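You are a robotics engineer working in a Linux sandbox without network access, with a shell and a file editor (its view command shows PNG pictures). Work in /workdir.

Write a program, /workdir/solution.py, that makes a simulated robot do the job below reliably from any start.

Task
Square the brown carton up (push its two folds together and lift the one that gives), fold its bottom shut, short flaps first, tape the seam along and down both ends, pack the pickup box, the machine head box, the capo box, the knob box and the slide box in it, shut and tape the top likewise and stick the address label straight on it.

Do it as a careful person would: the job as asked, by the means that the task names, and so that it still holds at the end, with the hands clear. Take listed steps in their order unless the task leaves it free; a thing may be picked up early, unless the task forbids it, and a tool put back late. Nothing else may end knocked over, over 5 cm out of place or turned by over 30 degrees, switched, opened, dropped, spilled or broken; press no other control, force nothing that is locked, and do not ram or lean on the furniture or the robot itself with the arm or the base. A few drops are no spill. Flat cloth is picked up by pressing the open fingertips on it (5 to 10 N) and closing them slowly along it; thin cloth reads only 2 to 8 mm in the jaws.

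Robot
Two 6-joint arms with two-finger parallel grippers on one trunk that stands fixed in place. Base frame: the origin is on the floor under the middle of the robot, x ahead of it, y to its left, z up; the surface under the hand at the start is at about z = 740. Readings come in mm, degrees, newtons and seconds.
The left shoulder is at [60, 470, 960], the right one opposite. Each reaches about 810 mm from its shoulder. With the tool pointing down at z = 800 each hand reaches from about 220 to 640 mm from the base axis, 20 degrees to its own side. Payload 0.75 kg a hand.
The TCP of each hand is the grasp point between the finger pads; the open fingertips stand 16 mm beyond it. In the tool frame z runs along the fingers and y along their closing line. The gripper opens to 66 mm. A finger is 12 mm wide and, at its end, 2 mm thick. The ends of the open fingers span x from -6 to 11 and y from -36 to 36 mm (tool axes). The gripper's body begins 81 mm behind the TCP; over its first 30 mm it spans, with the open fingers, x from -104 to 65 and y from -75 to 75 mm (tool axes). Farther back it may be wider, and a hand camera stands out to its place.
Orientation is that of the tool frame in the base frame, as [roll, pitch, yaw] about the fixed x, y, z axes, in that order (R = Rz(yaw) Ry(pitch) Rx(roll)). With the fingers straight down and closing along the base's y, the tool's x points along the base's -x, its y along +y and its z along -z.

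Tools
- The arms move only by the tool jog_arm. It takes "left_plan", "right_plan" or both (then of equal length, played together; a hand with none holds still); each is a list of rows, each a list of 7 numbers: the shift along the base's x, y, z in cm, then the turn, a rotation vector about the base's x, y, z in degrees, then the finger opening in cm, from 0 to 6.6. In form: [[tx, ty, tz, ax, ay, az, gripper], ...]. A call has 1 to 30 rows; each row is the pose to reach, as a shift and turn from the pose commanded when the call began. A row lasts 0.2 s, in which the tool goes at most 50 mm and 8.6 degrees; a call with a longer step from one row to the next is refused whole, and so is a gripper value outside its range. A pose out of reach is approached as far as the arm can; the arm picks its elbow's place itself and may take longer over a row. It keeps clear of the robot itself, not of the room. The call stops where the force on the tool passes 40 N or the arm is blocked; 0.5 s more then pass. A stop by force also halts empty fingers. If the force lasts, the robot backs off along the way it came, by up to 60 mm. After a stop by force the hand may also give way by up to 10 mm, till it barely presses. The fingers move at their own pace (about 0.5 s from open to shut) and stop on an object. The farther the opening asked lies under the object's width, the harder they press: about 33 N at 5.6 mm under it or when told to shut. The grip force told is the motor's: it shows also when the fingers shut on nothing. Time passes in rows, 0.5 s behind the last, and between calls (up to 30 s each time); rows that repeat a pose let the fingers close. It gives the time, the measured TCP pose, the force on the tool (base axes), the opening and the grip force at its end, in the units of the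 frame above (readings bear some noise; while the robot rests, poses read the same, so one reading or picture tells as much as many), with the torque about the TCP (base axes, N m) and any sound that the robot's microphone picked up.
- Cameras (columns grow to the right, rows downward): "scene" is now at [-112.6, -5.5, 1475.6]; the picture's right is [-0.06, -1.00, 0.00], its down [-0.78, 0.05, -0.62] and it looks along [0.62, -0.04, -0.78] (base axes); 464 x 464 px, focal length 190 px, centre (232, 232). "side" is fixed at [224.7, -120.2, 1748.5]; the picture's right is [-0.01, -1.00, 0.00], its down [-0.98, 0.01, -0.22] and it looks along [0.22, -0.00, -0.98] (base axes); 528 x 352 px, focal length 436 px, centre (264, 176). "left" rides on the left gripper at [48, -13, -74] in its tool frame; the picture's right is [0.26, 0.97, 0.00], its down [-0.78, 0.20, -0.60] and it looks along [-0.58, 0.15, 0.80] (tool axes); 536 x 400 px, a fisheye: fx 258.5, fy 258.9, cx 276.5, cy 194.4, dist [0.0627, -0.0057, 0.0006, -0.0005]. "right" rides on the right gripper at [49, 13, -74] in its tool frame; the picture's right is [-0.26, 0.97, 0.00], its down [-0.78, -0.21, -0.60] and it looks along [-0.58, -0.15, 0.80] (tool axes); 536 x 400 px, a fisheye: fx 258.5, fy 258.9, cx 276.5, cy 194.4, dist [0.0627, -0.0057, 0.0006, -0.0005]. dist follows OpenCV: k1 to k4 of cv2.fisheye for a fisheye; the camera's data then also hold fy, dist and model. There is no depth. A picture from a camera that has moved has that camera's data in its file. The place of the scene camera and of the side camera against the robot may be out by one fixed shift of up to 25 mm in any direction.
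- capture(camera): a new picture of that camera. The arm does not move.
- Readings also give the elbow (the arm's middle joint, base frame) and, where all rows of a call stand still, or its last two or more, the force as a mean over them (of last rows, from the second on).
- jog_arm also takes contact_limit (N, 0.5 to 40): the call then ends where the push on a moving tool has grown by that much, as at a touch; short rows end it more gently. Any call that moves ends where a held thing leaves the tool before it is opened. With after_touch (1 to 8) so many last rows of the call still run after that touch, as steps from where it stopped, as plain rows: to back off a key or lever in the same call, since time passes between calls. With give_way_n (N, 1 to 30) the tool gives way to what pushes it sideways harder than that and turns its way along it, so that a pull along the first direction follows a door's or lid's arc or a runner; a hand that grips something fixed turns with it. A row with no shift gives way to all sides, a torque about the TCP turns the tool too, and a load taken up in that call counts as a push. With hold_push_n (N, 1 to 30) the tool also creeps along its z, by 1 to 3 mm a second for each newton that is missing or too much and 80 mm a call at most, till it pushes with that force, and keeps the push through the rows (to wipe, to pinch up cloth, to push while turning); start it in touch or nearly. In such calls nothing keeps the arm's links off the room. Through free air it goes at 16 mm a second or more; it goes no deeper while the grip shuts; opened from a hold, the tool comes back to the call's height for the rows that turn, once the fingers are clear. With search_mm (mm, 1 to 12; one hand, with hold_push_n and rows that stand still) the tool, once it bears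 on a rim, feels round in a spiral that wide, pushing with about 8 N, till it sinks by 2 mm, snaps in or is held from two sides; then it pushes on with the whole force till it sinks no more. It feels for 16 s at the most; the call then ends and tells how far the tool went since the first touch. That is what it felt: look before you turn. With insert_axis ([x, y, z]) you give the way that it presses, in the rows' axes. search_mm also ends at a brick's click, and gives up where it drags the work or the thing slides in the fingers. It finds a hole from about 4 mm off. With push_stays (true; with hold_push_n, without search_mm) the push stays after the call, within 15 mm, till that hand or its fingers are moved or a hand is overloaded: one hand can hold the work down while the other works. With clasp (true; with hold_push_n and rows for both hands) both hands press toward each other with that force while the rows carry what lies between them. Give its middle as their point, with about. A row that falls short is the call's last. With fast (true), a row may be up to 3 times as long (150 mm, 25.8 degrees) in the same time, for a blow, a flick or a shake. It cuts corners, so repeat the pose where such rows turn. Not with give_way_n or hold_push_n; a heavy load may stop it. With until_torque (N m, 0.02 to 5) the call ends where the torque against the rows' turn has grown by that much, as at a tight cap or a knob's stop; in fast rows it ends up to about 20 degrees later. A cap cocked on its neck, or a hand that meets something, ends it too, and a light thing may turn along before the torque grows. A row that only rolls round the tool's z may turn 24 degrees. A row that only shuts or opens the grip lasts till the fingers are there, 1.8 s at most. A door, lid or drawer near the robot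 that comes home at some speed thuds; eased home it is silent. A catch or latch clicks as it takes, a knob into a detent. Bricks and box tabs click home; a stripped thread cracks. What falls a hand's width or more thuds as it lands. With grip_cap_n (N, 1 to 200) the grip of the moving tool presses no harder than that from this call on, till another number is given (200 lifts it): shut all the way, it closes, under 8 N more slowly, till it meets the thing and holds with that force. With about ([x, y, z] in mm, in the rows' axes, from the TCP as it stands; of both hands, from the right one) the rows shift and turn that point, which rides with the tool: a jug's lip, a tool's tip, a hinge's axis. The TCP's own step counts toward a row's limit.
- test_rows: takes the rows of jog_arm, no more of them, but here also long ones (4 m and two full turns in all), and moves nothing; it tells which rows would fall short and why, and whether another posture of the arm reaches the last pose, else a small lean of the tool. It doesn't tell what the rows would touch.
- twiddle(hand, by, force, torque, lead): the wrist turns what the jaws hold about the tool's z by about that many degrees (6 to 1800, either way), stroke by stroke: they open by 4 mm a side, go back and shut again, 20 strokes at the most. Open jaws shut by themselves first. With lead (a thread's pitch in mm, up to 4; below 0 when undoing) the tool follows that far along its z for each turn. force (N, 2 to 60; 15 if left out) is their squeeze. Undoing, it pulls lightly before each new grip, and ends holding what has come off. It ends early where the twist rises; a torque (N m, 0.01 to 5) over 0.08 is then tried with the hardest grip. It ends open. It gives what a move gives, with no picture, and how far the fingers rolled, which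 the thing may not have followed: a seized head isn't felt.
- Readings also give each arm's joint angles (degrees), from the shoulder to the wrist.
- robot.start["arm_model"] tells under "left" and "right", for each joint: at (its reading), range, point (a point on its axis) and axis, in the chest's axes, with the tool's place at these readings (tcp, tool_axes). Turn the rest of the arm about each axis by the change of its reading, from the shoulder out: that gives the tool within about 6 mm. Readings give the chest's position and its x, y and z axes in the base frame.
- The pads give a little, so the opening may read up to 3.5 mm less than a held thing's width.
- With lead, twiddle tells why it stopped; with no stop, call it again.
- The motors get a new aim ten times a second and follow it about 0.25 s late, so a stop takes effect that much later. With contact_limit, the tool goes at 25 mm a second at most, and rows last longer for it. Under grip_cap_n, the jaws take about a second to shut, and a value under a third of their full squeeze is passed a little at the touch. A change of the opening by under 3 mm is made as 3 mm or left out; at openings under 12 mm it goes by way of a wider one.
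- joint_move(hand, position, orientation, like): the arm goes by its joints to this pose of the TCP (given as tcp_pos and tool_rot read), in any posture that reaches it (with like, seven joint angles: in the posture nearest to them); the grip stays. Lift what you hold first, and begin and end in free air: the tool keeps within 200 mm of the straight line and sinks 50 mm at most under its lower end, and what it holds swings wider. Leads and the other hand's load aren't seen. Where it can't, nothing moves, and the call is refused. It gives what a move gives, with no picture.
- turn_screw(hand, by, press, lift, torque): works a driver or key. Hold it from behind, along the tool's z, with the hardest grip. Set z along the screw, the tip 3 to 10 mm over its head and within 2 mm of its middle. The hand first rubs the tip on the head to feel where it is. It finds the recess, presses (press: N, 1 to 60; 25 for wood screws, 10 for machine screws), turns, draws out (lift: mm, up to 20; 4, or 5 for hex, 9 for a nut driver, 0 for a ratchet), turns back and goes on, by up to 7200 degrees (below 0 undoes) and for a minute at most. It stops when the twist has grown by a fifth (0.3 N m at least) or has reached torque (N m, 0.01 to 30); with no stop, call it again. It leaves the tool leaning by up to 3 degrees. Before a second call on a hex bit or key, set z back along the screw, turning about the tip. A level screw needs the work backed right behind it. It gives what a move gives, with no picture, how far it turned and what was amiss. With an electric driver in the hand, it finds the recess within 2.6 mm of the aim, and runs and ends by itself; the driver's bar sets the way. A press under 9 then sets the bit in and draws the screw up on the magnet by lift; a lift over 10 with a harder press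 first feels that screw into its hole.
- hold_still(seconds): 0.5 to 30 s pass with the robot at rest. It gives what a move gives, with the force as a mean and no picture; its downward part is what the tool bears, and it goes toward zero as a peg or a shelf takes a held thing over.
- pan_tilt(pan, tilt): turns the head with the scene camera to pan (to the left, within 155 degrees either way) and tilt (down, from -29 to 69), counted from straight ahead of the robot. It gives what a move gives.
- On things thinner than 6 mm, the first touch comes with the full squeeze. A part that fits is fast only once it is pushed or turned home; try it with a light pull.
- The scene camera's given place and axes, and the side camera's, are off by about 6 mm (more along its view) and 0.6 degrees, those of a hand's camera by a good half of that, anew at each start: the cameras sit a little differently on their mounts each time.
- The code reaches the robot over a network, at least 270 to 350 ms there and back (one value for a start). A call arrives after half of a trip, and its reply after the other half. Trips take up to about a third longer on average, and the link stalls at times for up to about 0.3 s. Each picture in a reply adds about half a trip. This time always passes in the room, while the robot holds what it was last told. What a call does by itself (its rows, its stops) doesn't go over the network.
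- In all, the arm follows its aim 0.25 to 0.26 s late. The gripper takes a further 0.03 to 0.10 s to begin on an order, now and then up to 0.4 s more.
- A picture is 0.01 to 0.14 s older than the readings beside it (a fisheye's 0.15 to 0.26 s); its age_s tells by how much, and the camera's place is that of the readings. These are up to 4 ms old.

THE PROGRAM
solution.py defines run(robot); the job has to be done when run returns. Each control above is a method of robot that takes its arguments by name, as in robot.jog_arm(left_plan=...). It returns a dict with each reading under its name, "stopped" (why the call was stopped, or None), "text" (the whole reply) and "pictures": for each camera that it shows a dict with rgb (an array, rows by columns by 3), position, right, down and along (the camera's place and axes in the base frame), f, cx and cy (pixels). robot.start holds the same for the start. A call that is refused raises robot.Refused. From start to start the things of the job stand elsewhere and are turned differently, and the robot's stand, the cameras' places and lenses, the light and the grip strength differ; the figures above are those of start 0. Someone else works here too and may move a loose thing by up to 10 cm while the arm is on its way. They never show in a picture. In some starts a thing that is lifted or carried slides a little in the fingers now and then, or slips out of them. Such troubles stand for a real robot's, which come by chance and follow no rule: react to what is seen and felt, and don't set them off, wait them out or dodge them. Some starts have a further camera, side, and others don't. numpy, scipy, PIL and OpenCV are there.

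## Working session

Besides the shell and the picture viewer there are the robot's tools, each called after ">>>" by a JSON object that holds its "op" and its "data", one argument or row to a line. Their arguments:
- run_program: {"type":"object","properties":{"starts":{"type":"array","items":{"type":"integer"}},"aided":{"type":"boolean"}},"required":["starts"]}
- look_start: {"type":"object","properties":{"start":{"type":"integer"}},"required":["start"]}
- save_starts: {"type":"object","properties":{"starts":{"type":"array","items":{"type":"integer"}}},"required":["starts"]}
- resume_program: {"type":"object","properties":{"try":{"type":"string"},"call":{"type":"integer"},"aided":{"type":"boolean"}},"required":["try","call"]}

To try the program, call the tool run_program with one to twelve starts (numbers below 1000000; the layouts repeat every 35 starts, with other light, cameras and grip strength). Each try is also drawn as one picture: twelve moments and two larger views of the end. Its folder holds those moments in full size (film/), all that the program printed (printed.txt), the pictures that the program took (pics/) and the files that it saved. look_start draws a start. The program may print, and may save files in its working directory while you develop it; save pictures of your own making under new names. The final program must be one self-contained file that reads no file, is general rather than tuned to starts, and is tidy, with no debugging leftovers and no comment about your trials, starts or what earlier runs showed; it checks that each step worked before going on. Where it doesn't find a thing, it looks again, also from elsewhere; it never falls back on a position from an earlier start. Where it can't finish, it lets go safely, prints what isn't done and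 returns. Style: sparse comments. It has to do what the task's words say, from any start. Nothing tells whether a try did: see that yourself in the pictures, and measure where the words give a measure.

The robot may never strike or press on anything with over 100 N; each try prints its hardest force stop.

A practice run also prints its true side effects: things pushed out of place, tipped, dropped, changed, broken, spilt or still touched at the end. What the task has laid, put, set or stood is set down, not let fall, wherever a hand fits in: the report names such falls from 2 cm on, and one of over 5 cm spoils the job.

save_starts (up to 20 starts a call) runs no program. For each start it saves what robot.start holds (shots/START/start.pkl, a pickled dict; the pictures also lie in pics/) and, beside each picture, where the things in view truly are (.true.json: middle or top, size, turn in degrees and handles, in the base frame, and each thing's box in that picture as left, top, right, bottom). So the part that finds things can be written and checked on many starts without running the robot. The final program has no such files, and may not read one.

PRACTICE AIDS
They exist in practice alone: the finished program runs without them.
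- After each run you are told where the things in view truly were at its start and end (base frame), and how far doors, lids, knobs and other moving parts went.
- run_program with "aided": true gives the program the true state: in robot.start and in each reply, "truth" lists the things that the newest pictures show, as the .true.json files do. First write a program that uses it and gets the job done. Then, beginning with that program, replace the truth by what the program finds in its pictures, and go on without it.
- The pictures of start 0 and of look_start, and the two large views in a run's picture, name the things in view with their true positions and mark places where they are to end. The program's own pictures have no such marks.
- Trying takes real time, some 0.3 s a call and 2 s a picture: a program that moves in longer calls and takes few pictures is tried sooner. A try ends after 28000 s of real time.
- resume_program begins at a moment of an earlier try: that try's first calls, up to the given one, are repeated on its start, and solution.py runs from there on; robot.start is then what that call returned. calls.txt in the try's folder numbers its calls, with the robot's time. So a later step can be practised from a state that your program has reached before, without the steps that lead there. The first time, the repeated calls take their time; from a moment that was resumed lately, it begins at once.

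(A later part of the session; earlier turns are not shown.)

```bash
cd /workdir/dev; ls; cat core.py
```

```text
aid.py
an1.py
an2.py
an3.py
an4.py
an5.py
an6.py
an7.py
an8.py
base.py
cam.py
cart.py
ck.py
clasp.py
core.py
dry.py
e1.py
e10.py
e11.py
e12.py
e13.py
e14.py
e15.py
e16.py
e17.py
e18.py
e19.py
e2.py
e20.py
e21.py
e22.py
e23.py
e24.py
e25.py
e26.py
e27.py
e28.py
e29.py
e3.py
e30.py
e31.py
e32.py
e33.py
e34.py
e35.py
e36.py
e37.py
e38.py
e4.py
e5.py
e6.py
e7.py
e8.py
e9.py
f1.py
flap.py
gunlib.py
gunpos.py
kin.py
lay.py
lib0.py
mk.sh
mont.py
ortho.py
p.sh
pics.sh
q.sh
import re
import time

import cv2
import numpy as np
from scipy import ndimage
from scipy.optimize import least_squares, minimize
from scipy.spatial.transform import Rotation


class Trouble(Exception):
    """A step failed in a way that the program can't mend."""


# ---------------------------------------------------------------- geometry

def V(*a):
    return np.array(a, float)


EX, EY, EZ = np.eye(3)
TABLE = 740.0


def unit(v):
    v = np.asarray(v, float)
    return v / np.linalg.norm(v)


def sind(a):
    return np.sin(np.radians(a))


def cosd(a):
    return np.cos(np.radians(a))


def wrap(a, period=360.0):
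    return (a + period / 2) % period - period / 2


def heading(v):
    return np.degrees(np.arctan2(v[1], v[0]))


def Rx(a):
    c, s = cosd(a), sind(a)
    return np.array([[1, 0, 0], [0, c, -s], [0, s, c]])


def Ry(a):
    c, s = cosd(a), sind(a)
    return np.array([[c, 0, s], [0, 1, 0], [-s, 0, c]])


def Rz(a):
    c, s = cosd(a), sind(a)
    return np.array([[c, -s, 0], [s, c, 0], [0, 0, 1]])


def turn(v):
    return cv2.Rodrigues(np.radians(np.asarray(v, float)))[0]


def turn_of(R):
    return Rotation.from_matrix(R).as_rotvec(degrees=True)


def axes(z, x=None, y=None):
    z = unit(z)
    x = unit(np.cross(y, z)) if x is None else unit(x - z * np.dot(x, z))
    return np.stack([x, np.cross(z, x), z], 1)


class Pose:
    def __init__(self, p=(0, 0, 0), R=np.eye(3)):
        self.p, self.R = np.array(p, float), np.array(R, float)

    def __matmul__(self, other):
        if isinstance(other, Pose):
            return Pose(self.p + self.R @ other.p, self.R @ other.R)
        return np.asarray(other, float) @ self.R.T + self.p

    def __add__(self, shift):
        return Pose(self.p + shift, self.R)

    def inv(self):
        return Pose(-self.R.T @ self.p, self.R.T)

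    def toward(self, other, t):
        return Pose(self.p + (other.p - self.p) * t, turn(turn_of(other.R @ self.R.T) * t) @ self.R)

    def gap(self, other):
        return np.linalg.norm(other.p - self.p), np.linalg.norm(turn_of(other.R @ self.R.T))

    def turned(self, by, about):
        R = turn(by)
        return Pose(about + R @ (self.p - about), R @ self.R)


def pointing(head, lean, roll=0.0):
    """Tool axes: fingers leaning from straight down toward a heading, rolled about themselves."""
    return Rz(head) @ Ry(180 - lean) @ Rz(roll)


# ---------------------------------------------------------------- arms

UPPER, FORE, HAND, CRANK = 305.85, 300.0, 199.8, 11.23
Q_LOW, Q_HIGH = V(-173, -102, 26, -172, -102, -171), V(173, 68, 175, 172, 123, 171)
SAG = V(0, 0.567, 0.245, 2.19, 1.02, 3.0)
STICTION = V(0.19, 0.45, 0.32, 0.15, 0.26, 0.3)
HAND_BALLS = np.array([[0, 0, -160, 42], [0, 0, -120, 42], [0, 50, -96, 34], [0, -50, -96, 34], [-83, 0, -125, 34],
                       [-45, 0, -110, 26], [52, 0, -76, 22], [0, 0, -55, 34], [0, 0, -22, 18], [2, 0, 6, 10]], float)


def clearance(a, b):
    return (np.linalg.norm(a[:, None, :3] - b[None, :, :3], axis=2) - a[:, None, 3] - b[None, :, 3]).min()


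def dense(poses, step=25.0, swing=6.0):
    out = poses[:1]
    for a, b in zip(poses, poses[1:]):
        count = max(1, int(np.ceil(max(np.divide(a.gap(b), (step, swing))))))
        out += [a.toward(b, (i + 1) / count) for i in range(count)]
    return out


class Room:
    """What the arms must keep off, as named blocks."""

    def __init__(self):
        self.blocks = {}
        self.put("table", Pose((500, 0, TABLE - 100)), (1400, 3000, 200))
        self.put("stand", Pose((-130, 0, 730)), (600, 1400, 200))
        self.put("mast", Pose((-130, 0, 1200)), (120, 120, 800))

    def put(self, name, pose, size):
        self.blocks[name] = (pose, np.array(size, float) / 2)

    def drop(self, name):
        self.blocks.pop(name, None)

    def gauge(self, ignore=()):
        kept = [block for name, block in self.blocks.items() if name not in ignore]
        p, R, half = (np.array(a) for a in zip(*((pose.p, pose.R, half) for pose, half in kept)))

        def gap(balls):
            d = np.abs((balls[None, :, :3] - p[:, None]) @ R) - half[:, None]
            return (np.linalg.norm(np.maximum(d, 0), axis=2) + np.minimum(d.max(2), 0) - balls[:, 3]).min()
        return gap


class Arm:
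    def __init__(self, name, start):
        self.name = name
        self.side = 1.0 if name == "left" else -1.0
        self.shoulder = V(60, 470 * self.side, 960)
        self.offset, self.shift = np.zeros(6), np.zeros(3)
        self.way, self.trim = np.zeros(6), np.zeros(6)
        self.load, self.cargo, self.astray = 0.0, np.zeros((0, 4)), False
        self.read(start)
        self.grip = 0.0 if start[name + '_grip_force'] > 5 else min(self.width, 66.0)
        self.q = self.q_now
        self.sent = self.fk(self.q + self.lead(self.q, self.way))

    def read(self, reply):
        self.q_now = np.array(reply[self.name + "_joint angles"], float)[[0, 1, 3, 4, 5, 6]]
        self.raw = Pose(reply[self.name + "_tcp_pos"],
                        Rotation.from_euler("xyz", reply[self.name + "_tool_rot"], degrees=True).as_matrix())
        self.force = np.array(reply[self.name + "_contact_force"], float)
        self.moment = np.array(reply[self.name + "_moment"], float)
        self.width = reply[self.name + "_gripper_width"]

    @property
    def now(self):
        return self.true(self.q_now) @ self.fk(self.q_now).inv() @ self.raw

    @property
    def aim(self):
        return self.true(self.q)

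    def true(self, q):
        return self.fk(q + self.offset) + self.shift

    def chain(self, q):
        s = -self.side
        A = Rz(s * q[0])
        elbow = self.shoulder + A @ Ry(q[1] + CRANK) @ EZ * UPPER
        B = A @ Ry(q[1] + q[2] - 90)
        wrist = elbow + B[:, 0] * FORE
        C = B @ Rx(s * q[3])
        D = C @ Ry(q[4]) @ Rx(s * q[5])
        spin = np.array([s * EZ, A[:, 1], A[:, 1], s * B[:, 0], C[:, 1], s * D[:, 0]])
        return Pose(wrist + D[:, 0] * HAND, D @ Ry(90)), elbow, wrist, spin

    def fk(self, q):
        return self.chain(q)[0]

    def balls(self, q):
        """The arm as balls: rows of x, y, z, radius."""
        tool, elbow, wrist, _ = self.chain(q + self.offset)
        t, hand = np.arange(1, 7)[:, None] / 6, np.vstack([HAND_BALLS, self.cargo])
        points = np.vstack([self.shoulder + (elbow - self.shoulder) * t, elbow + (wrist - elbow) * t,
                            tool @ hand[:, :3]])
        return np.column_stack([points + self.shift, np.r_[[48] * 6, [40] * 6, hand[:, 3]]])

    def postures(self, pose):
        raw = pose + -self.shift
        s = -self.side
        d = raw.p - raw.R[:, 2] * HAND - self.shoulder
        r, D = np.hypot(d[0], d[1]), np.linalg.norm(d)
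        if D > UPPER + FORE - 1 or r < 60:
            return []
        a = np.degrees(np.arctan2(r, d[2]) - np.arccos((UPPER ** 2 + D * D - FORE ** 2) / (2 * UPPER * D)))
        f = np.degrees(np.arctan2(UPPER * cosd(a) - d[2], r - UPPER * sind(a)))
        M = (Rz(heading(d)) @ Ry(f)).T @ raw.R @ Ry(-90)
        found = []
        for k in (1, -1):
            q = V(s * heading(d), a - CRANK, f + 90 - a + CRANK,
                  s * np.degrees(np.arctan2(k * M[1, 0], -k * M[2, 0])),
                  k * np.degrees(np.arccos(np.clip(M[0, 0], -1, 1))),
                  s * np.degrees(np.arctan2(k * M[0, 1], k * M[0, 2]))) - self.offset
            if np.all(q >= Q_LOW) and np.all(q <= Q_HIGH):
                found.append(q)
        return found

    def ik(self, pose, near):
        return min(self.postures(pose), key=lambda q: np.abs(q - near).max(), default=None)

    def lead(self, q, way):
        """What to add to the joint angles so that the soft, sticky joints come to rest at q."""
        tool, elbow, wrist, spin = self.chain(q)
        pivots = np.array([self.shoulder, self.shoulder, elbow, wrist, wrist, wrist])
        lever = lambda p: np.cross(spin, p - pivots)[:, 2] / 1000
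        moment = (1 + self.load) * lever(tool.p) + 3.65 * lever(wrist) - 0.038 * np.cross(spin, tool.R[:, 0])[:, 2]
        moment[1] += 1.56 * lever(elbow)[1]
        sag = -moment * SAG
        return self.trim - sag + way * (STICTION + 0.56 * np.abs(sag))

    def follow(self, poses, start=None):
        """Joint angles along poses, or None where the arm can't follow them in one posture."""
        q, path = self.q if start is None else start, []
        for pose in poses:
            nxt = self.ik(pose, q)
            if nxt is None or np.abs(nxt - q).max() > 45:
                return None
            path.append(nxt)
            q = nxt
        return path


class Rig:
    def __init__(self, robot):
        self.robot = robot
        self.left, self.right = Arm("left", robot.start), Arm("right", robot.start)
        self.arms = (self.left, self.right)
        self.reply = robot.start
        self.room = Room()
        self.dice = np.random.default_rng(0)

    def other(self, arm):
        return self.right if arm is self.left else self.left

    def take(self, reply):
        self.reply = reply
        for arm in self.arms:
            arm.read(reply)
        return reply

    def resync(self, arm):
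        """After a stop, what the motors are told is known only roughly."""
        arm.q, arm.astray = arm.q_now, True
        arm.sent = arm.fk(arm.q + arm.lead(arm.q, arm.way))

    def anchor(self, arm):
        arm.trim = np.zeros(6)
        pose = arm.fk(arm.q + arm.lead(arm.q, arm.way))
        try:
            self.take(self.robot.joint_move(
                hand=arm.name, position=pose.p.tolist(), like=np.insert(arm.q, 2, 0).tolist(),
                orientation=Rotation.from_matrix(pose.R).as_euler("xyz", degrees=True).tolist()))
            arm.sent, arm.astray = pose, False
        except self.robot.Refused:
            log('ANCHOR refused')

    def play(self, tracks, carrying=False, **options):
        """Run joint tracks {arm: [(q, grip)]} of one length. Tells why they stopped, if they did."""
        last, steps = {arm: (arm.q, arm.way, arm.sent, arm.grip) for arm in tracks}, []
        for goals in zip(*tracks.values()):
            step = {}
            for arm, (q, grip) in zip(tracks, goals):
                way = np.clip(last[arm][1] + (q - last[arm][0]) / 0.15, -1, 1)
                step[arm] = (q, way, arm.fk(q + arm.lead(q, way)), grip)
            parts = int(max(max(np.divide(last[arm][2].gap(step[arm][2]), (48, 8.3))) for arm in tracks)) + 1
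            steps += [{arm: (q, way, last[arm][2].toward(pose, (i + 1) / parts), grip)
                       for arm, (q, way, pose, grip) in step.items()} for i in range(parts)]
            last = step
        for first in range(0, len(steps), 30):
            batch = steps[first:first + 30]
            plans = {arm.name + "_plan": [[*((pose.p - arm.sent.p) / 10).tolist(),
                                           *turn_of(pose.R @ arm.sent.R.T).tolist(), float(grip) / 10]
                                          for _, _, pose, grip in (step[arm] for step in batch)] for arm in tracks}
            reply = self.take(self.robot.jog_arm(**plans, **options))
            stop = reply["stopped"]
            for arm in tracks:
                arm.q, arm.way, arm.sent, arm.grip = batch[-1][arm]
                if arm.name + " hand out of reach" in reply["text"]:
                    stop = stop or "out of reach"
            if stop:
                for arm in self.arms if "measured one" in stop and "force" in stop else tracks:
                    self.resync(arm)
                log('STOP', stop, [l for l in reply['text'].split('\n') if 'reach' in l])
                row = re.search(r"row (\d+).*left the tool", stop)
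                if row and not carrying:
                    rest = steps[first + int(row.group(1)):] or steps[-1:]
                    return self.play({arm: [(step[arm][0], step[arm][3]) for step in rest] for arm in tracks}, **options)
                return stop
        return None

    def move(self, ways, step=25.0, swing=6.0, **options):
        """Straight moves through way points: {arm: [pose or (pose, grip)]}, the lists of one length."""
        ways = {arm: way if isinstance(way, list) else [way] for arm, way in ways.items()}
        at = {arm: (arm.aim, arm.grip) for arm in ways}
        poses, grips = {arm: [] for arm in ways}, {arm: [] for arm in ways}
        for k in range(len(next(iter(ways.values())))):
            goal = {arm: way[k] if isinstance(way[k], tuple) else (way[k], at[arm][1]) for arm, way in ways.items()}
            count = max(1, *(int(np.ceil(max(np.divide(at[arm][0].gap(goal[arm][0]), (step, swing))) - 1e-6))
                             for arm in ways))
            for arm in ways:
                poses[arm] += [at[arm][0].toward(goal[arm][0], (i + 1) / count) for i in range(count)]
                grips[arm] += [goal[arm][1]] * count
            at = goal
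        tracks = {}
        for arm in ways:
            path = arm.follow(poses[arm])
            if path is None:
                raise Trouble(f"the {arm.name} arm can't reach {np.round(poses[arm][-1].p)}")
            tracks[arm] = list(zip(path, grips[arm]))
        return self.play(tracks, **options)

    def rate(self, arm, poses, ignore=(), beside=None):
        """The best way for an arm along poses: (cost, joint path). The cost is infinite where there is none."""
        poses, gap, best = dense(poses), self.room.gauge(ignore), (np.inf, None)
        for first in arm.postures(poses[0]):
            path = arm.follow(poses, first)
            if path is None:
                continue
            Q = np.array(path)
            balls = [arm.balls(q) for q in path[::2] + path[-1:]]
            free = min(gap(b) if beside is None else min(gap(b), clearance(b, beside) + 10) for b in balls)
            slack = min((Q - Q_LOW).min(), (Q_HIGH - Q).min())
            jerk = np.abs(np.diff(Q, axis=0)).max(initial=0)
            if free > -4 and slack > 4 and jerk < 25:
                cost = (max(0, 20 - free) + max(0, 15 - slack) + max(0, jerk - 10) + max(0, 20 - np.abs(Q[:, 4]).min()) / 2
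                        + np.abs(first - arm.q).max() / 60)
                best = min(best, (cost, path), key=lambda b: b[0])
        return best

    def route(self, arm, goal, ignore=()):
        """Joint way points to a posture, clear of the room and the other arm."""
        gap, beside = self.room.gauge(ignore), self.other(arm).balls(self.other(arm).q)

        def free(q):
            balls = arm.balls(q)
            return min(gap(balls), clearance(balls, beside), clearance(balls[12:], balls[:4]) + 20,
                       np.linalg.norm(balls[9:, :2] - arm.shoulder[:2], axis=1).min() - 100)

        def legs(a, b):
            # The rolls can't be steered while the wrist is nearly straight.
            if abs(a[3] - b[3]) < 6 or (a[4] * b[4] > 0 and min(abs(a[4]), abs(b[4])) > 18):
                return [[b]]
            bends = [np.copysign(max(abs(q[4]), 25), q[4]) for q in (a, b)] + [np.copysign(25, q[4]) for q in (a, b)]
            return [[np.r_[a[:4], bend, a[5]], np.r_[b[:4], bend, b[5]], b] for bend in bends]

        ends = [(q, free(q)) for q in (arm.q, goal)]

        def passable(a, b):
            for t in np.linspace(0, 1, int(np.abs((b - a) * V(1, 1, 1, 0.5, 0.5, 0.3)).max() / 2.5) + 2)[1:]:
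                q = a + (b - a) * t
                need = min(20, *(room - 3 + np.abs(q - end).max() / 2 for end, room in ends))
                if np.any(q < Q_LOW) or np.any(q > Q_HIGH) or free(q) < need:
                    return False
            return True

        def through(stops):
            way = [arm.q]
            for stop in stops:
                leg = next((leg for leg in legs(way[-1], stop) if all(map(passable, way[-1:] + leg, leg))), None)
                if leg is None:
                    return None
                way += leg
            return way[1:]

        raised = lambda q, by: q - V(0, by, 0, 0, 0, 0)
        tries = [[goal]] + [[raised(arm.q, a), raised(goal, b), goal]
                            for a, b in ((12, 12), (0, 25), (25, 0), (25, 25), (40, 40))]
        for k in range(300):
            if k >= len(tries):
                jolt = lambda: self.dice.normal(0, 1, 6) * V(20, 15, 20, 25, 30, 30)
                tries.append([raised(arm.q, 25) + jolt(), raised(goal, 25) + jolt(), goal])
            way = through(tries[k])
            if way:
                return way
        raise Trouble(f"the {arm.name} arm finds no free way")

    def travel(self, arm, goal, grip=None, ignore=(), **options):
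        for _ in range(3):
            track, at, arm.trim = [], arm.q, np.zeros(6)
            for q in self.route(arm, goal, ignore):
                probe = [arm.fk(at + (q - at) * t) for t in np.linspace(0, 1, 13)]
                steps = np.array([a.gap(b) for a, b in zip(probe, probe[1:])]).max(0) * 12
                count = int(np.ceil(max(steps[0] / 32, steps[1] / 6.5, np.abs(q - at).max() / 9)))
                track += [(at + (q - at) * (i + 1) / count, arm.grip if grip is None else grip) for i in range(count)]
                at = q
            stop = self.play({arm: track or [(goal, arm.grip if grip is None else grip)]}, **options)
            if np.abs(arm.q_now - goal).max() < 12 and not stop:
                if arm.astray:
                    self.anchor(arm)
                return
            log('TRAVEL MISS', arm.name, stop, arm.q_now, goal)
            arm.q = arm.q_now if np.abs(arm.q_now - arm.q).max() > 12 else arm.q
        raise Trouble(f"the {arm.name} arm doesn't get where it is sent")

    def begin(self, arm, options, grip=None, ignore=()):
        """Choose among lists of poses and go to the first pose of the best. Gives its number."""
        other = self.other(arm)
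        rated = [self.rate(arm, poses, ignore, other.balls(other.q)) for poses in options]
        k = int(np.argmin([cost + 0.01 * i for i, (cost, _) in enumerate(rated)]))
        if rated[k][1] is None:
            raise Trouble(f"the {arm.name} arm can't work at {np.round(options[0][-1].p)}")
        self.travel(arm, rated[k][1][0], grip)
        return k

    def settle(self, *arms, within=1.5, tries=3):
        """Take out what is left between the aim and the reading. For free air only."""
        for _ in range(tries):
            off = [arm for arm in arms if arm.now.gap(arm.aim)[0] > within or arm.now.gap(arm.aim)[1] > 1.0]
            if not off:
                return
            for arm in off:
                miss = arm.q - arm.q_now
                miss[np.abs(miss) < 0.07] = 0
                arm.trim = np.clip(arm.trim + 0.8 * miss, -4, 4)
                arm.way = np.where(miss == 0, arm.way, np.sign(miss))
            self.play({arm: [(arm.q, arm.grip)] for arm in off})

    def fingers(self, arm, grip, **options):
        arm.grip = grip
        self.take(self.robot.jog_arm(**{arm.name + "_plan": [[0, 0, 0, 0, 0, 0, grip / 10]]}, **options))
        return arm.width


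# ---------------------------------------------------------------- cameras

class Camera:
    def __init__(self, picture):
        self.rgb = picture.get("rgb")
        u, _, vt = np.linalg.svd(np.stack([picture["right"], picture["down"], picture["along"]], 1))
        self.pose = Pose(picture["position"], u @ vt)
        self.f, self.c = V(picture["f"], picture.get("fy", picture["f"])), V(picture["cx"], picture["cy"]) - 0.5
        self.k = np.array(picture["dist"], float) if picture.get("model") == "fisheye" else None

    def bulge(self, t):
        t2 = t * t
        return 1 + t2 * (self.k[0] + t2 * (self.k[1] + t2 * (self.k[2] + t2 * self.k[3])))

    def project(self, points):
        X = (np.asarray(points, float) - self.pose.p) @ self.pose.R
        if self.k is None:
            return X[..., :2] / np.maximum(X[..., 2:], 1e-3) * self.f + self.c
        r = np.maximum(np.hypot(X[..., 0], X[..., 1]), 1e-9)
        t = np.arctan2(r, X[..., 2])
        return X[..., :2] * (t * self.bulge(np.minimum(t, 1.6)) / r)[..., None] * self.f + self.c

    def rays(self, pixels):
        m = (np.asarray(pixels, float) - self.c) / self.f
        if self.k is None:
            X = np.concatenate([m, np.ones_like(m[..., :1])], -1)
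        else:
            t = d = np.maximum(np.linalg.norm(m, axis=-1), 1e-9)
            for _ in range(8):
                t = d / self.bulge(t)
            X = np.concatenate([m * (np.sin(t) / d)[..., None], np.cos(t)[..., None]], -1)
        X = X @ self.pose.R.T
        return X / np.linalg.norm(X, axis=-1, keepdims=True)

    def on_level(self, pixels, z):
        d = self.rays(pixels)
        return self.pose.p + d * ((z - self.pose.p[2]) / d[..., 2])[..., None]
```

```bash
cd /workdir/dev; cat aid.py cart.py flap.py gunlib.py f1.py; cat mk.sh dry.py p.sh q.sh pics.sh
```

```text
import pickle
np.set_printoptions(precision=1,suppress=True,linewidth=200)
def truth(r): return {t['name']:t for t in r.get('truth',[])}
def cstate(r):
    T=truth(r); s=''
    c=T.get('brown carton')
    if c: s+=f"C{[int(x) for x in c['centre']]} yaw{c['yaw']:.0f} tilt{c['tilt']} "
    for n,t in sorted(T.items()):
        if 'now' in t and 'carton' in n: s+=''.join(w[0] for w in n.split()[2:])+f"={t['now']:g} "
    return s
def log(*a):
    with open('log.txt','a') as f: print(*a,file=f)
def show(rig,tag,*arms):
    log(f"{tag} t{rig.reply['clock']:.0f}",*[f"{a.name[0]}{a.now.p} e{a.now.p-a.aim.p} F{a.force} w{a.width}" for a in arms],'|',cstate(rig.reply), *[l for l in rig.reply['text'].split('\n') if 'sound' in l or 'heard' in l])
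def snap(rig,*cams):
    for c in cams: r=rig.robot.capture(camera=c)
    return r
def goto(rig,goals,grip=None):
    for a,p in goals.items():
        q=a.ik(p,a.q)
        if q is None: raise Trouble(f'{a.name} no ik {p.p}')
        rig.travel(a,q,grip)
CAMT={'left':Pose(V(48,-13,-74),axes(V(-0.58,0.15,0.80),x=V(0.26,0.97,0))),'right':Pose(V(49,13,-74),axes(V(-0.58,-0.15,0.80),x=V(-0.26,0.97,0)))}
def look(h,target,along,dist,up):
    return Pose(target-unit(along)*dist,axes(along,y=np.asarray(up,float)))@CAMT[h].inv()
import io, base64
class Counted:
    def __init__(s,robot,n=0): s._r=robot; s.n=n; s.start=robot.start; s.Refused=robot.Refused
    def __getattr__(s,k):
        f=getattr(s._r,k)
        def g(**kw):
            s.n+=1
            return f(**kw)
        return g
def checkpoint(name,obj,robot):
    class P(pickle.Pickler):
        def persistent_id(s,o):
            if o is robot: return 'robot'
            if isinstance(o,type) and globals().get(o.__name__) is o and o.__module__==Pose.__module__: return o.__name__
            if isinstance(o,np.ndarray) and o.dtype==np.uint8 and o.size>50000: return 'none'
    with open(f'ck_{name}.pkl','wb') as f:
        pickle.dump(robot.n,f); P(f).dump(obj)
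    log('CHECKPOINT',name,robot.n)
def restore(robot):
    class U(pickle.Unpickler):
        def persistent_load(s,k): return robot if k=='robot' else None if k=='none' else globals()[k]
    f=io.BytesIO(base64.b64decode(CKPT)); robot.n=pickle.load(f)
    o=U(f).load(); rig=getattr(o,'rig',o)
    if not hasattr(rig,'room'):
        rig.room=Room(); rig.dice=np.random.default_rng(0)
        for a in rig.arms: a.cargo=np.zeros((0,4))
    for a in rig.arms:
        if not hasattr(a,'astray'): a.astray=True
    return o
def sync(rig,*arms):
    for a in arms:
        a.way[:]=0; a.trim[:]=0; q=a.ik(a.now+EZ*25,a.q); s=a.fk(q+a.lead(q,a.way))
        rig.take(rig.robot.joint_move(hand=a.name,position=s.p.tolist(),orientation=Rotation.from_matrix(s.R).as_euler('xyz',degrees=True).tolist(),like=np.insert(q,2,0).tolist())); a.q=q; a.sent=s
def tip(p,Rm): return Pose(p-Rm[:,2]*16,Rm)
def cal20(rig):
    L,R=rig.arms
    L.offset,L.shift=V(0.31,0.33,-0.47,-1.32,-0.31,-1.17),V(-3.56,-1.61,-0.31)
    R.offset,R.shift=V(0.95,-0.05,0.29,-3.31,1.71,2.29),V(6.71,3.86,0.81)
def sounds(rig): return [l for l in rig.reply['text'].split('\n') if not l.startswith(('left_','right_','clock','chest','head','left joints','right joints'))]
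def view(arm,target,along,dist,zmin=800,avoid=()):
    """feasible pose whose camera sits at target-along*dist and looks roughly at target"""
    best=None
    for extra in (0,40,80,120,160,220):
      for roll in range(-180,180,20):
        for ax in (0,15,30,-15):
          for ay in (0,20,-20):
            P=look(arm.name,target,along,dist+extra,EZ if abs(unit(along)[2])<0.95 else EX)
            C=P@CAMT[arm.name]; C=C@Pose((0,0,0),Rz(roll)@Rx(-ax)@Ry(ay)); P=C@CAMT[arm.name].inv()
            pts=P@np.array([[0,36,16],[0,-36,16],[65,0,-62],[-104,0,-100],[-104,0,-150],[0,75,-81],[0,-75,-81],[0,0,-200.]])
            if pts[:,2].min()<zmin: continue
            q=arm.ik(P,arm.q)
            if q is None or np.any(q<Q_LOW+5) or np.any(q>Q_HIGH-5): continue
            if any(clearance(arm.balls(q),b)<10 for b in avoid): continue
            cost=extra*0.5+abs(roll)*0.2+abs(ax)+abs(ay)+np.abs(q-arm.q).max()*0.1
            if best is None or cost<best[0]: best=(cost,P)
      if best: return best[1]
    raise Trouble('no view')
def start_for(arm,poses):
    ok=[q for q in arm.postures(poses[0]) if arm.follow(dense(poses),q) is not None]
    return min(ok,key=lambda q:np.abs(q-arm.q).max(),default=None)
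def furnish(rig,T):
    for n,t in T.items():
        if n.endswith(' box'): rig.room.put(n,Pose(t['centre'],Rz(t['yaw'])),t['size'])
        if n=='address label': rig.room.put('feeder',Pose(V(*t['centre'][:2],778),Rz(t['yaw'])),(130,130,78))
        if n=='red tape gun' and t['centre'][2]<780: rig.room.put('gun',Pose(t['centre'],Rz(t['yaw'])),(306,124,58))
DRY=False
def why(rig,arm,poses,ignore=()):
    poses=dense(poses)
    if not arm.postures(poses[0]): print('no posture; wrist dist',np.linalg.norm(poses[0].p-poses[0].R[:,2]*HAND-arm.shoulder))
    for first in arm.postures(poses[0]):
        path=arm.follow(poses,first)
        if path is None: print('cannot follow from',first); continue
        Q=np.array(path); gaps={}
        for n in rig.room.blocks:
            if n in ignore: continue
            g=rig.room.gauge([m for m in rig.room.blocks if m!=n]); gaps[n]=round(min(g(arm.balls(q)) for q in path))
        o=rig.other(arm); gaps['arm']=round(min(clearance(arm.balls(q),o.balls(o.q)) for q in path))
        print(Q[0],Q[-1],'slack',round(min((Q-Q_LOW).min(),(Q_HIGH-Q).min())),'jerk',round(np.abs(np.diff(Q,axis=0)).max(initial=0)),{k:g for k,g in gaps.items() if g<25})
def wall(rig):
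    T=truth(rig.reply)
    for n in ('left','right'):
        if f'brown carton {n} wall' in T: return T[f'brown carton {n} wall']['now']
    return 180-T['brown carton back wall']['now']
def geo(rig):
    T=truth(rig.reply); c=T['brown carton']; yaw=c['yaw']; u=Rz(yaw)@EX; c0=V(*c['centre']); c0[2]=TABLE+3.3
    return yaw,u,Rz(yaw)@EY,c0-120*u,c0+120*u,wall(rig)
def shift_box(rig,A,name,to,yaw_to):
    t=truth(snap(rig,'side'))[name]; c=V(*t['centre'])
    head=heading(c-A.shoulder); yaw=head+wrap(t['yaw']-head,180)
    T=Pose(c+EZ*4,pointing(yaw,10))
    goto(rig,{A:T+EZ*120},66); rig.move({A:T+EZ*40}); rig.settle(A); rig.move({A:T},step=10); rig.fingers(A,0)
    U=Pose(V(*to,c[2]+5),pointing(yaw_to,10))
    rig.move({A:[T+EZ*90,U+EZ*90,U+EZ*10]}); rig.move({A:U},step=5); rig.fingers(A,66); rig.move({A:U+EZ*120})
def rim(rig,expect=None):
    """frame at the middle of the upper rim; x along u; y from the front wall to the back wall or opposite"""
    if DRY and expect: return Pose(V(*expect[:3]),Rz(expect[3]))
    T=truth(rig.reply); c=T['brown carton']; Rm=Rz(c['yaw']); s=1 if c['centre'][2]>840 else -1
    th=wall(rig)
    return Pose(V(*c['centre'][:2],c['centre'][2]+51)+Rm@V(82*cosd(th),82*s*sind(th),0),Rm)
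def flap_pt(F,i,a,r=55,off=6,along=0):
    """i: inward direction in F (unit x or y)"""
    i=np.asarray(i,float); h=-i*(122 if abs(i[0])>0.5 else 82)-EZ*(4 if abs(i[0])>0.5 else 0)+np.cross(EZ,i)*along
    return F@(h+r*(EZ*cosd(a)+i*sind(a))+off*(-i*cosd(a)+EZ*sind(a)))
def arc(F,i,a0,a1,Rm,**k): return [tip(flap_pt(F,i,a,**k),Rm) for a in np.linspace(a0,a1,int(abs(a1-a0)/12)+2)]
def put_carton(rig,F,top=84): rig.room.put('carton',F+EZ*((top-(F.p[2]-TABLE))/2),(252,172,top+F.p[2]-TABLE))
def pair(rig,optsL,optsR,ig,grips=(0,0),top=6):
    """choose options for both arms (lists of equal-length pose lists), go there"""
    L,R=rig.arms; rated={}
    for A,opts in ((L,optsL),(R,optsR)):
        r=[(rig.rate(A,p,ig)[0]+0.01*i,i) for i,p in enumerate(opts)]; r=sorted(x for x in r if x[0]<1e9)[:top*3]
        rated[A]=[(c,i,[A.balls(q) for q in A.follow(opts[i],rig.rate(A,opts[i],ig)[1][0]) or rig.rate(A,opts[i],ig)[1]]) for c,i in r]
    best=None
    for cl,i,bl in rated[L]:
        for cr,j,br in rated[R]:
            n=max(len(bl),len(br)); gap=min(clearance(bl[t*len(bl)//n],br[t*len(br)//n]) for t in range(n))
            c=cl+cr+max(0,25-gap)*2
            if best is None or c<best[0]: best=(c,i,j,gap)
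    log('pair',best,len(rated[L]),len(rated[R]))
    _,i,j,_=best
    rig.travel(L,rig.rate(L,optsL[i],ig)[1][0],grips[0]); rig.travel(R,rig.rate(R,optsR[j],ig)[1][0],grips[1])
    return i,j
def oris(heads,leans,rolls=(0,)): return [pointing(h,l,r) for l in leans for h in heads for r in rolls]
def straddle(F,s,sig,a,tau,w,r=50,ln=50,inset=30,down=0):
    """s=+1: hand at the -x end. sig=+1: long flap at -y. a: short flap angle, tau: tilt, w: opening"""
    R0=pointing(0 if s>0 else 180,ln); Rm=Rx(-sig*tau)@R0
    i=EX*s
    p=-i*122-EZ*4+r*(EZ*cosd(a)+i*sind(a))+7*(-i*cosd(a)+EZ*sind(a))+EY*sig*(inset-82)-EZ*down
    inner=Rx(-sig*tau)@EY*sig
    return F@Pose(p-inner*w/2-Rm[:,2]*16,Rm)
def by_outer(F,s,sig,y,z,tau,w,r=50,ln=50):
    """outer fingertip at y from the long flap's hinge and z above it"""
    Rm=Rx(-sig*tau)@pointing(0 if s>0 else 180,ln); inner=Rx(-sig*tau)@EY*sig
    return F@Pose(V(-s*(122-r),sig*(y-82),z)+inner*w/2-Rm[:,2]*16,Rm)
def thumb(H,hand,which,e1,e2,z,ln,rho,w):
    """H: frame at the corner of the rim: x inward along the length. hand=+1: own long flap at -y."""
    zt=V(sind(ln),0,-cosd(ln)); t=V(cosd(ln),0,sind(ln)); o=-EY*hand*cosd(rho)+t*sind(rho)
    Rm=axes(zt,y=-o*hand)
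    p=V(e1-122,hand*(e2-82),z)+o*w/2*(1 if which=='in' else -1)
    return H@Pose(p-zt*16,Rm),w
def closing(H,hand,ln=55,down=20,r=35,v=38):
    arc=[thumb(H,hand,'in',r*sind(a)-7*cosd(a),v,-4+r*cosd(a)+10*sind(a),ln,0,66) for a in (-45,-15,15,45,70,90)]
    hold=[thumb(H,hand,'in',r,v,z-down,ln,rho,w) for rho,w,z in ((0,66,7),(40,66,6),(70,66,3),(90,66,1),(102,55,1),(112,44,2))]
    free=[thumb(H,hand,'out',e1,e2,z,l,rho,w) for e1,e2,z,l,rho,w in ((r+18,53,22,(2*ln+24)/3,104,50),(r+12,53,24,(ln+48)/3,96,58),(42,53,26,24,90,66),(42,58,12,24,90,66),(42,60,-10,24,90,66))]
    pre=(arc[0][0]+(EZ*70-H.R[:,0]*20),66); post=(free[-1][0]+EZ*100,66)
    return [pre]+arc+hold+free+[post]
ROLLER=V(141,-50,0); RR=12.0
def gun_at(P,n,d,phi):
    Rm=np.stack([n,-d,np.cross(d,n)],1)@Rz(-phi)
    return Pose(P-n*RR-Rm@ROLLER,Rm)
def gstate(rig,tag):
    R=rig.right; g=truth(rig.reply).get('red tape gun')
    if g: log(tag,'c',R.now.inv()@V(*g['centre']),'h',R.now.inv()@V(*g['handles'][0]),'tilt',g['tilt'],'F',R.force,'M',np.round(R.moment*100),'w',R.width,'e',R.now.p-R.aim.p,turn_of(R.now.R@R.aim.R.T),*[l for l in rig.reply['text'].split('\n') if 'sound' in l or 'heard' in l])
    else: log(tag,'no gun','F',R.force,'w',R.width)
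def held(rig):
    R=rig.right; g=truth(rig.reply)['red tape gun']; T=R.now.inv(); a,b=T@V(*g['centre']),T@V(*g['handles'][0])
    d=a-b; d[1]=0; x=unit(d); Rm=np.stack([x,-EY,np.cross(x,-EY)],1)
    return Pose(b+x*93.5-EY*18.4,Rm).inv()
def gs(rig,tag,F,hold):
    R=rig.right; p=F.inv()@(R.now@hold.inv()@ROLLER); a=F.inv()@(R.aim@hold.inv()@ROLLER); g=truth(rig.reply).get('red tape gun')
    log(tag,'roller',p,'F',F.R.T@R.force,'w',R.width,'gc',np.round(R.now.inv()@V(*g['centre'])) if g else '',re.sub(r' [bfrl]tf=[-0-9.]*| (bw|rw|lbf|rbf|lw)=[-0-9.]*','',cstate(rig.reply)),*[l for l in rig.reply['text'].split('\n') if 'heard' in l])
def heard(rig): return [l[7:] for l in rig.reply['text'].split('\n') if 'heard' in l]
def clasp_turn(rig,K,K2,lift,keys,w=0,sq=14,ig=('carton',)):
    """K, K2: frames at the point between the hands, x from the left hand to the right"""
    L,R=rig.arms; roll=turn_of((Rz(-heading(K2.R[:,0]))@K2.R)@(Rz(-heading(K.R[:,0]))@K.R).T)[0]
    yaw,yaw2=heading(K.R[:,0]),heading(K2.R[:,0])
    def frame(t,z): return Pose(V(*(K.p+(K2.p-K.p)*t)[:2],z),Rz(yaw+(yaw2-yaw)*t)@Rx(roll*t))
    frames=[frame(0,K.p[2]+18),frame(0.1,K.p[2]+0.8*(lift-K.p[2]))]+[frame(t,lift) for t in (0.3,0.5,0.7)]+[frame(0.9,K2.p[2]+0.7*(lift-K2.p[2])),frame(1,K2.p[2]+15)]
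    end=frame(1,K2.p[2])
    def rel(arm,off,e,b,ro):
        w=Rx(b-roll/2)@EZ; z=EX*arm.side*cosd(e)-w*sind(e); Rm=axes(z,x=-w)@Rz(ro)
        return Pose(-EX*arm.side*(124+off+3*sind(e))-z*16,Rm)
    got={}
    for arm in rig.arms:
        opts=[[frame(0,K.p[2])@rel(arm,25,*k)+EZ*40,frame(0,K.p[2])@rel(arm,25,*k)]+[f@rel(arm,0,*k) for f in frames]+[end@rel(arm,0,*k),end@rel(arm,25,*k),end@rel(arm,25,*k)+EZ*40] for k in keys]
        costs=[rig.rate(arm,o,ig)[0] for o in opts]; got[arm]=keys[rig.begin(arm,opts,w,ig)]; log(arm.name,got[arm],round(min(costs),1),sum(c<1e9 for c in costs))
    both=lambda fs,off: {arm:[f@rel(arm,off,*got[arm]) for f in fs] for arm in rig.arms}
    def sh(t):
        c=truth(rig.reply).get('brown carton',{}); log(t,*[f"e{a.now.p-a.aim.p} F{a.force}" for a in rig.arms],c.get('centre'),c.get('yaw'),c.get('tilt'))
    rig.move(both([frame(0,K.p[2])],18)); rig.settle(L,R)
    rig.move(both([frame(0,K.p[2])],-sq),step=6); sh('squeezed')
    rig.move(both(frames[:4],-sq),step=10,swing=4); sh('half'); snap(rig,'scene')
    rig.move(both(frames[4:],-sq),step=10,swing=4); sh('turned')
    rig.move(both([end],-sq),step=4); rig.move(both([end],25),step=8); sh('free'); snap(rig,'scene')
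    rig.move({arm:arm.aim+EZ*40 for arm in rig.arms})
#!/bin/bash
# mk.sh [-c ckpt.pkl] files...
cd /workdir/dev; CK=None
if [ "$1" = "-c" ]; then CK="'$(base64 -w0 /workdir/$2)'"; python3 -c "import pickle;print('resume at call',pickle.load(open('/workdir/$2','rb')))"; shift; shift; fi
(cat core.py aid.py; echo "CKPT=$CK"; cat "$@") > ../solution.py; python3 -m py_compile ../solution.py; cat core.py aid.py > base.py
# dry run of solution.py against a kinematic mock: dry.py [start] 
import sys,os,pickle,json,runpy,numpy as np
from scipy.spatial.transform import Rotation
n=int(sys.argv[1]) if len(sys.argv)>1 else 20
os.makedirs('/tmp/dry',exist_ok=True); os.chdir('/tmp/dry')
if os.path.exists('log.txt'): os.remove('log.txt')
M=runpy.run_path('/workdir/solution.py'); G=M['run'].__globals__
G['DRY']=True
start=pickle.load(open(f'/workdir/shots/{n}/start.pkl','rb'))
T={}
for c in start['pictures']:
    for t in json.load(open(f'/workdir/shots/{n}/pics/000_{c}.true.json'))['things']: T[t['name']]=t
start['truth']=list(T.values())
class Refused(Exception): pass
class Mock:
    Refused=Refused
    def __init__(s):
        s.start=start; s.last=dict(start); s.arms={h:G['Arm'](h,start) for h in ('left','right')}
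        if G.get('CKPT'):
            o=G['restore'](G['Counted'](s)); rig=getattr(o,'rig',o); s.arms={a.name:a for a in rig.arms}; s.last=dict(rig.reply); s.start=s.last
        for a in s.arms.values(): a.cargo=np.zeros((0,4)); a.offset=np.zeros(6); a.shift=np.zeros(3)
    def out(s):
        r=dict(s.last); r['stopped']=None; r['text']=''; r['pictures']={}; return r
    def set(s,a,pose,near):
        q=a.ik(pose,near)
        if q is None: q=near
        a.way=np.clip(a.way+(q-a.__dict__.get('qc',q))/0.15,-1,1); a.qc=q
        a.sent=pose; a.q=q; q=q-a.lead(q,a.way); p=a.fk(q)
        s.last[a.name+'_joint angles']=np.insert(q,2,0).tolist(); s.last[a.name+'_tcp_pos']=p.p.tolist(); s.last[a.name+'_tool_rot']=Rotation.from_matrix(p.R).as_euler('xyz',degrees=True).tolist()
    def jog_arm(s,left_plan=None,right_plan=None,**kw):
        for h,plan in (('left',left_plan),('right',right_plan)):
            if plan is None: continue
            a=s.arms[h]; base=a.sent; prev=base; s.last['clock']+=0.2*len(plan)
            for r in plan:
                pose=G['Pose'](base.p+np.array(r[:3])*10,G['turn'](r[3:6])@base.R); d,an=prev.gap(pose)
                if (d>50 or an>8.6) and not kw.get('fast'): raise Refused(f'{h} step {d:.0f} {an:.1f}')
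                prev=pose; s.set(a,pose,a.q)
            c=G['clearance'](*[b.balls(b.q) for b in s.arms.values()])
            if c<15: print('arms close',round(c),h,a.fk(a.q).p)
            s.last[h+'_gripper_width']=plan[-1][6]*10
        s.last['clock']+=0.9
        return s.out()
    def joint_move(s,hand,position,orientation,like=None):
        a=s.arms[hand]; s.set(a,G['Pose'](position,Rotation.from_euler('xyz',orientation,degrees=True).as_matrix()),np.array(like)[[0,1,3,4,5,6]] if like else a.q); return s.out()
    def hold_still(s,seconds): return s.out()
    def pan_tilt(s,**k): return s.out()
    def capture(s,camera): return {'pictures':{camera:start['pictures'][camera]},'truth':s.last['truth'],'text':'','stopped':None}
m=Mock(); M['run'](m); print('dry ok, clock',round(m.last['clock']))
#!/bin/bash
# print the newest run's log.txt
d=$(ls -d /workdir/runs/* | tail -1); echo $d; cut -c1-${2:-230} $d/log.txt | ${1:-cat}
#!/bin/bash
/workdir/dev/p.sh cat 400 | sed -E 's/ [bfrl]tf=[-0-9.]*//g; s/ (bw|rw)=[-0-9.]*//g; s/ w[0-9.]+//g; s/ tilt90//; s/ +/ /g; s/\[ /[/g' | if [ -z "$1" ]; then sed -E 's/ [lr]\[[^]]*\]//g'; else cat; fi
#!/bin/bash
# pics.sh cam scale cols [crop]  -> montage of newest run's pictures
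cd /workdir; d=$(ls -d runs/* | tail -1); f=""
for p in $(ls $d/pics/*_$1.png | grep -v /000_); do f="$f $p${4:+@$4}"; done
python3 dev/mont.py v/a.png $2 $3 $f; echo $f | wc -w
```

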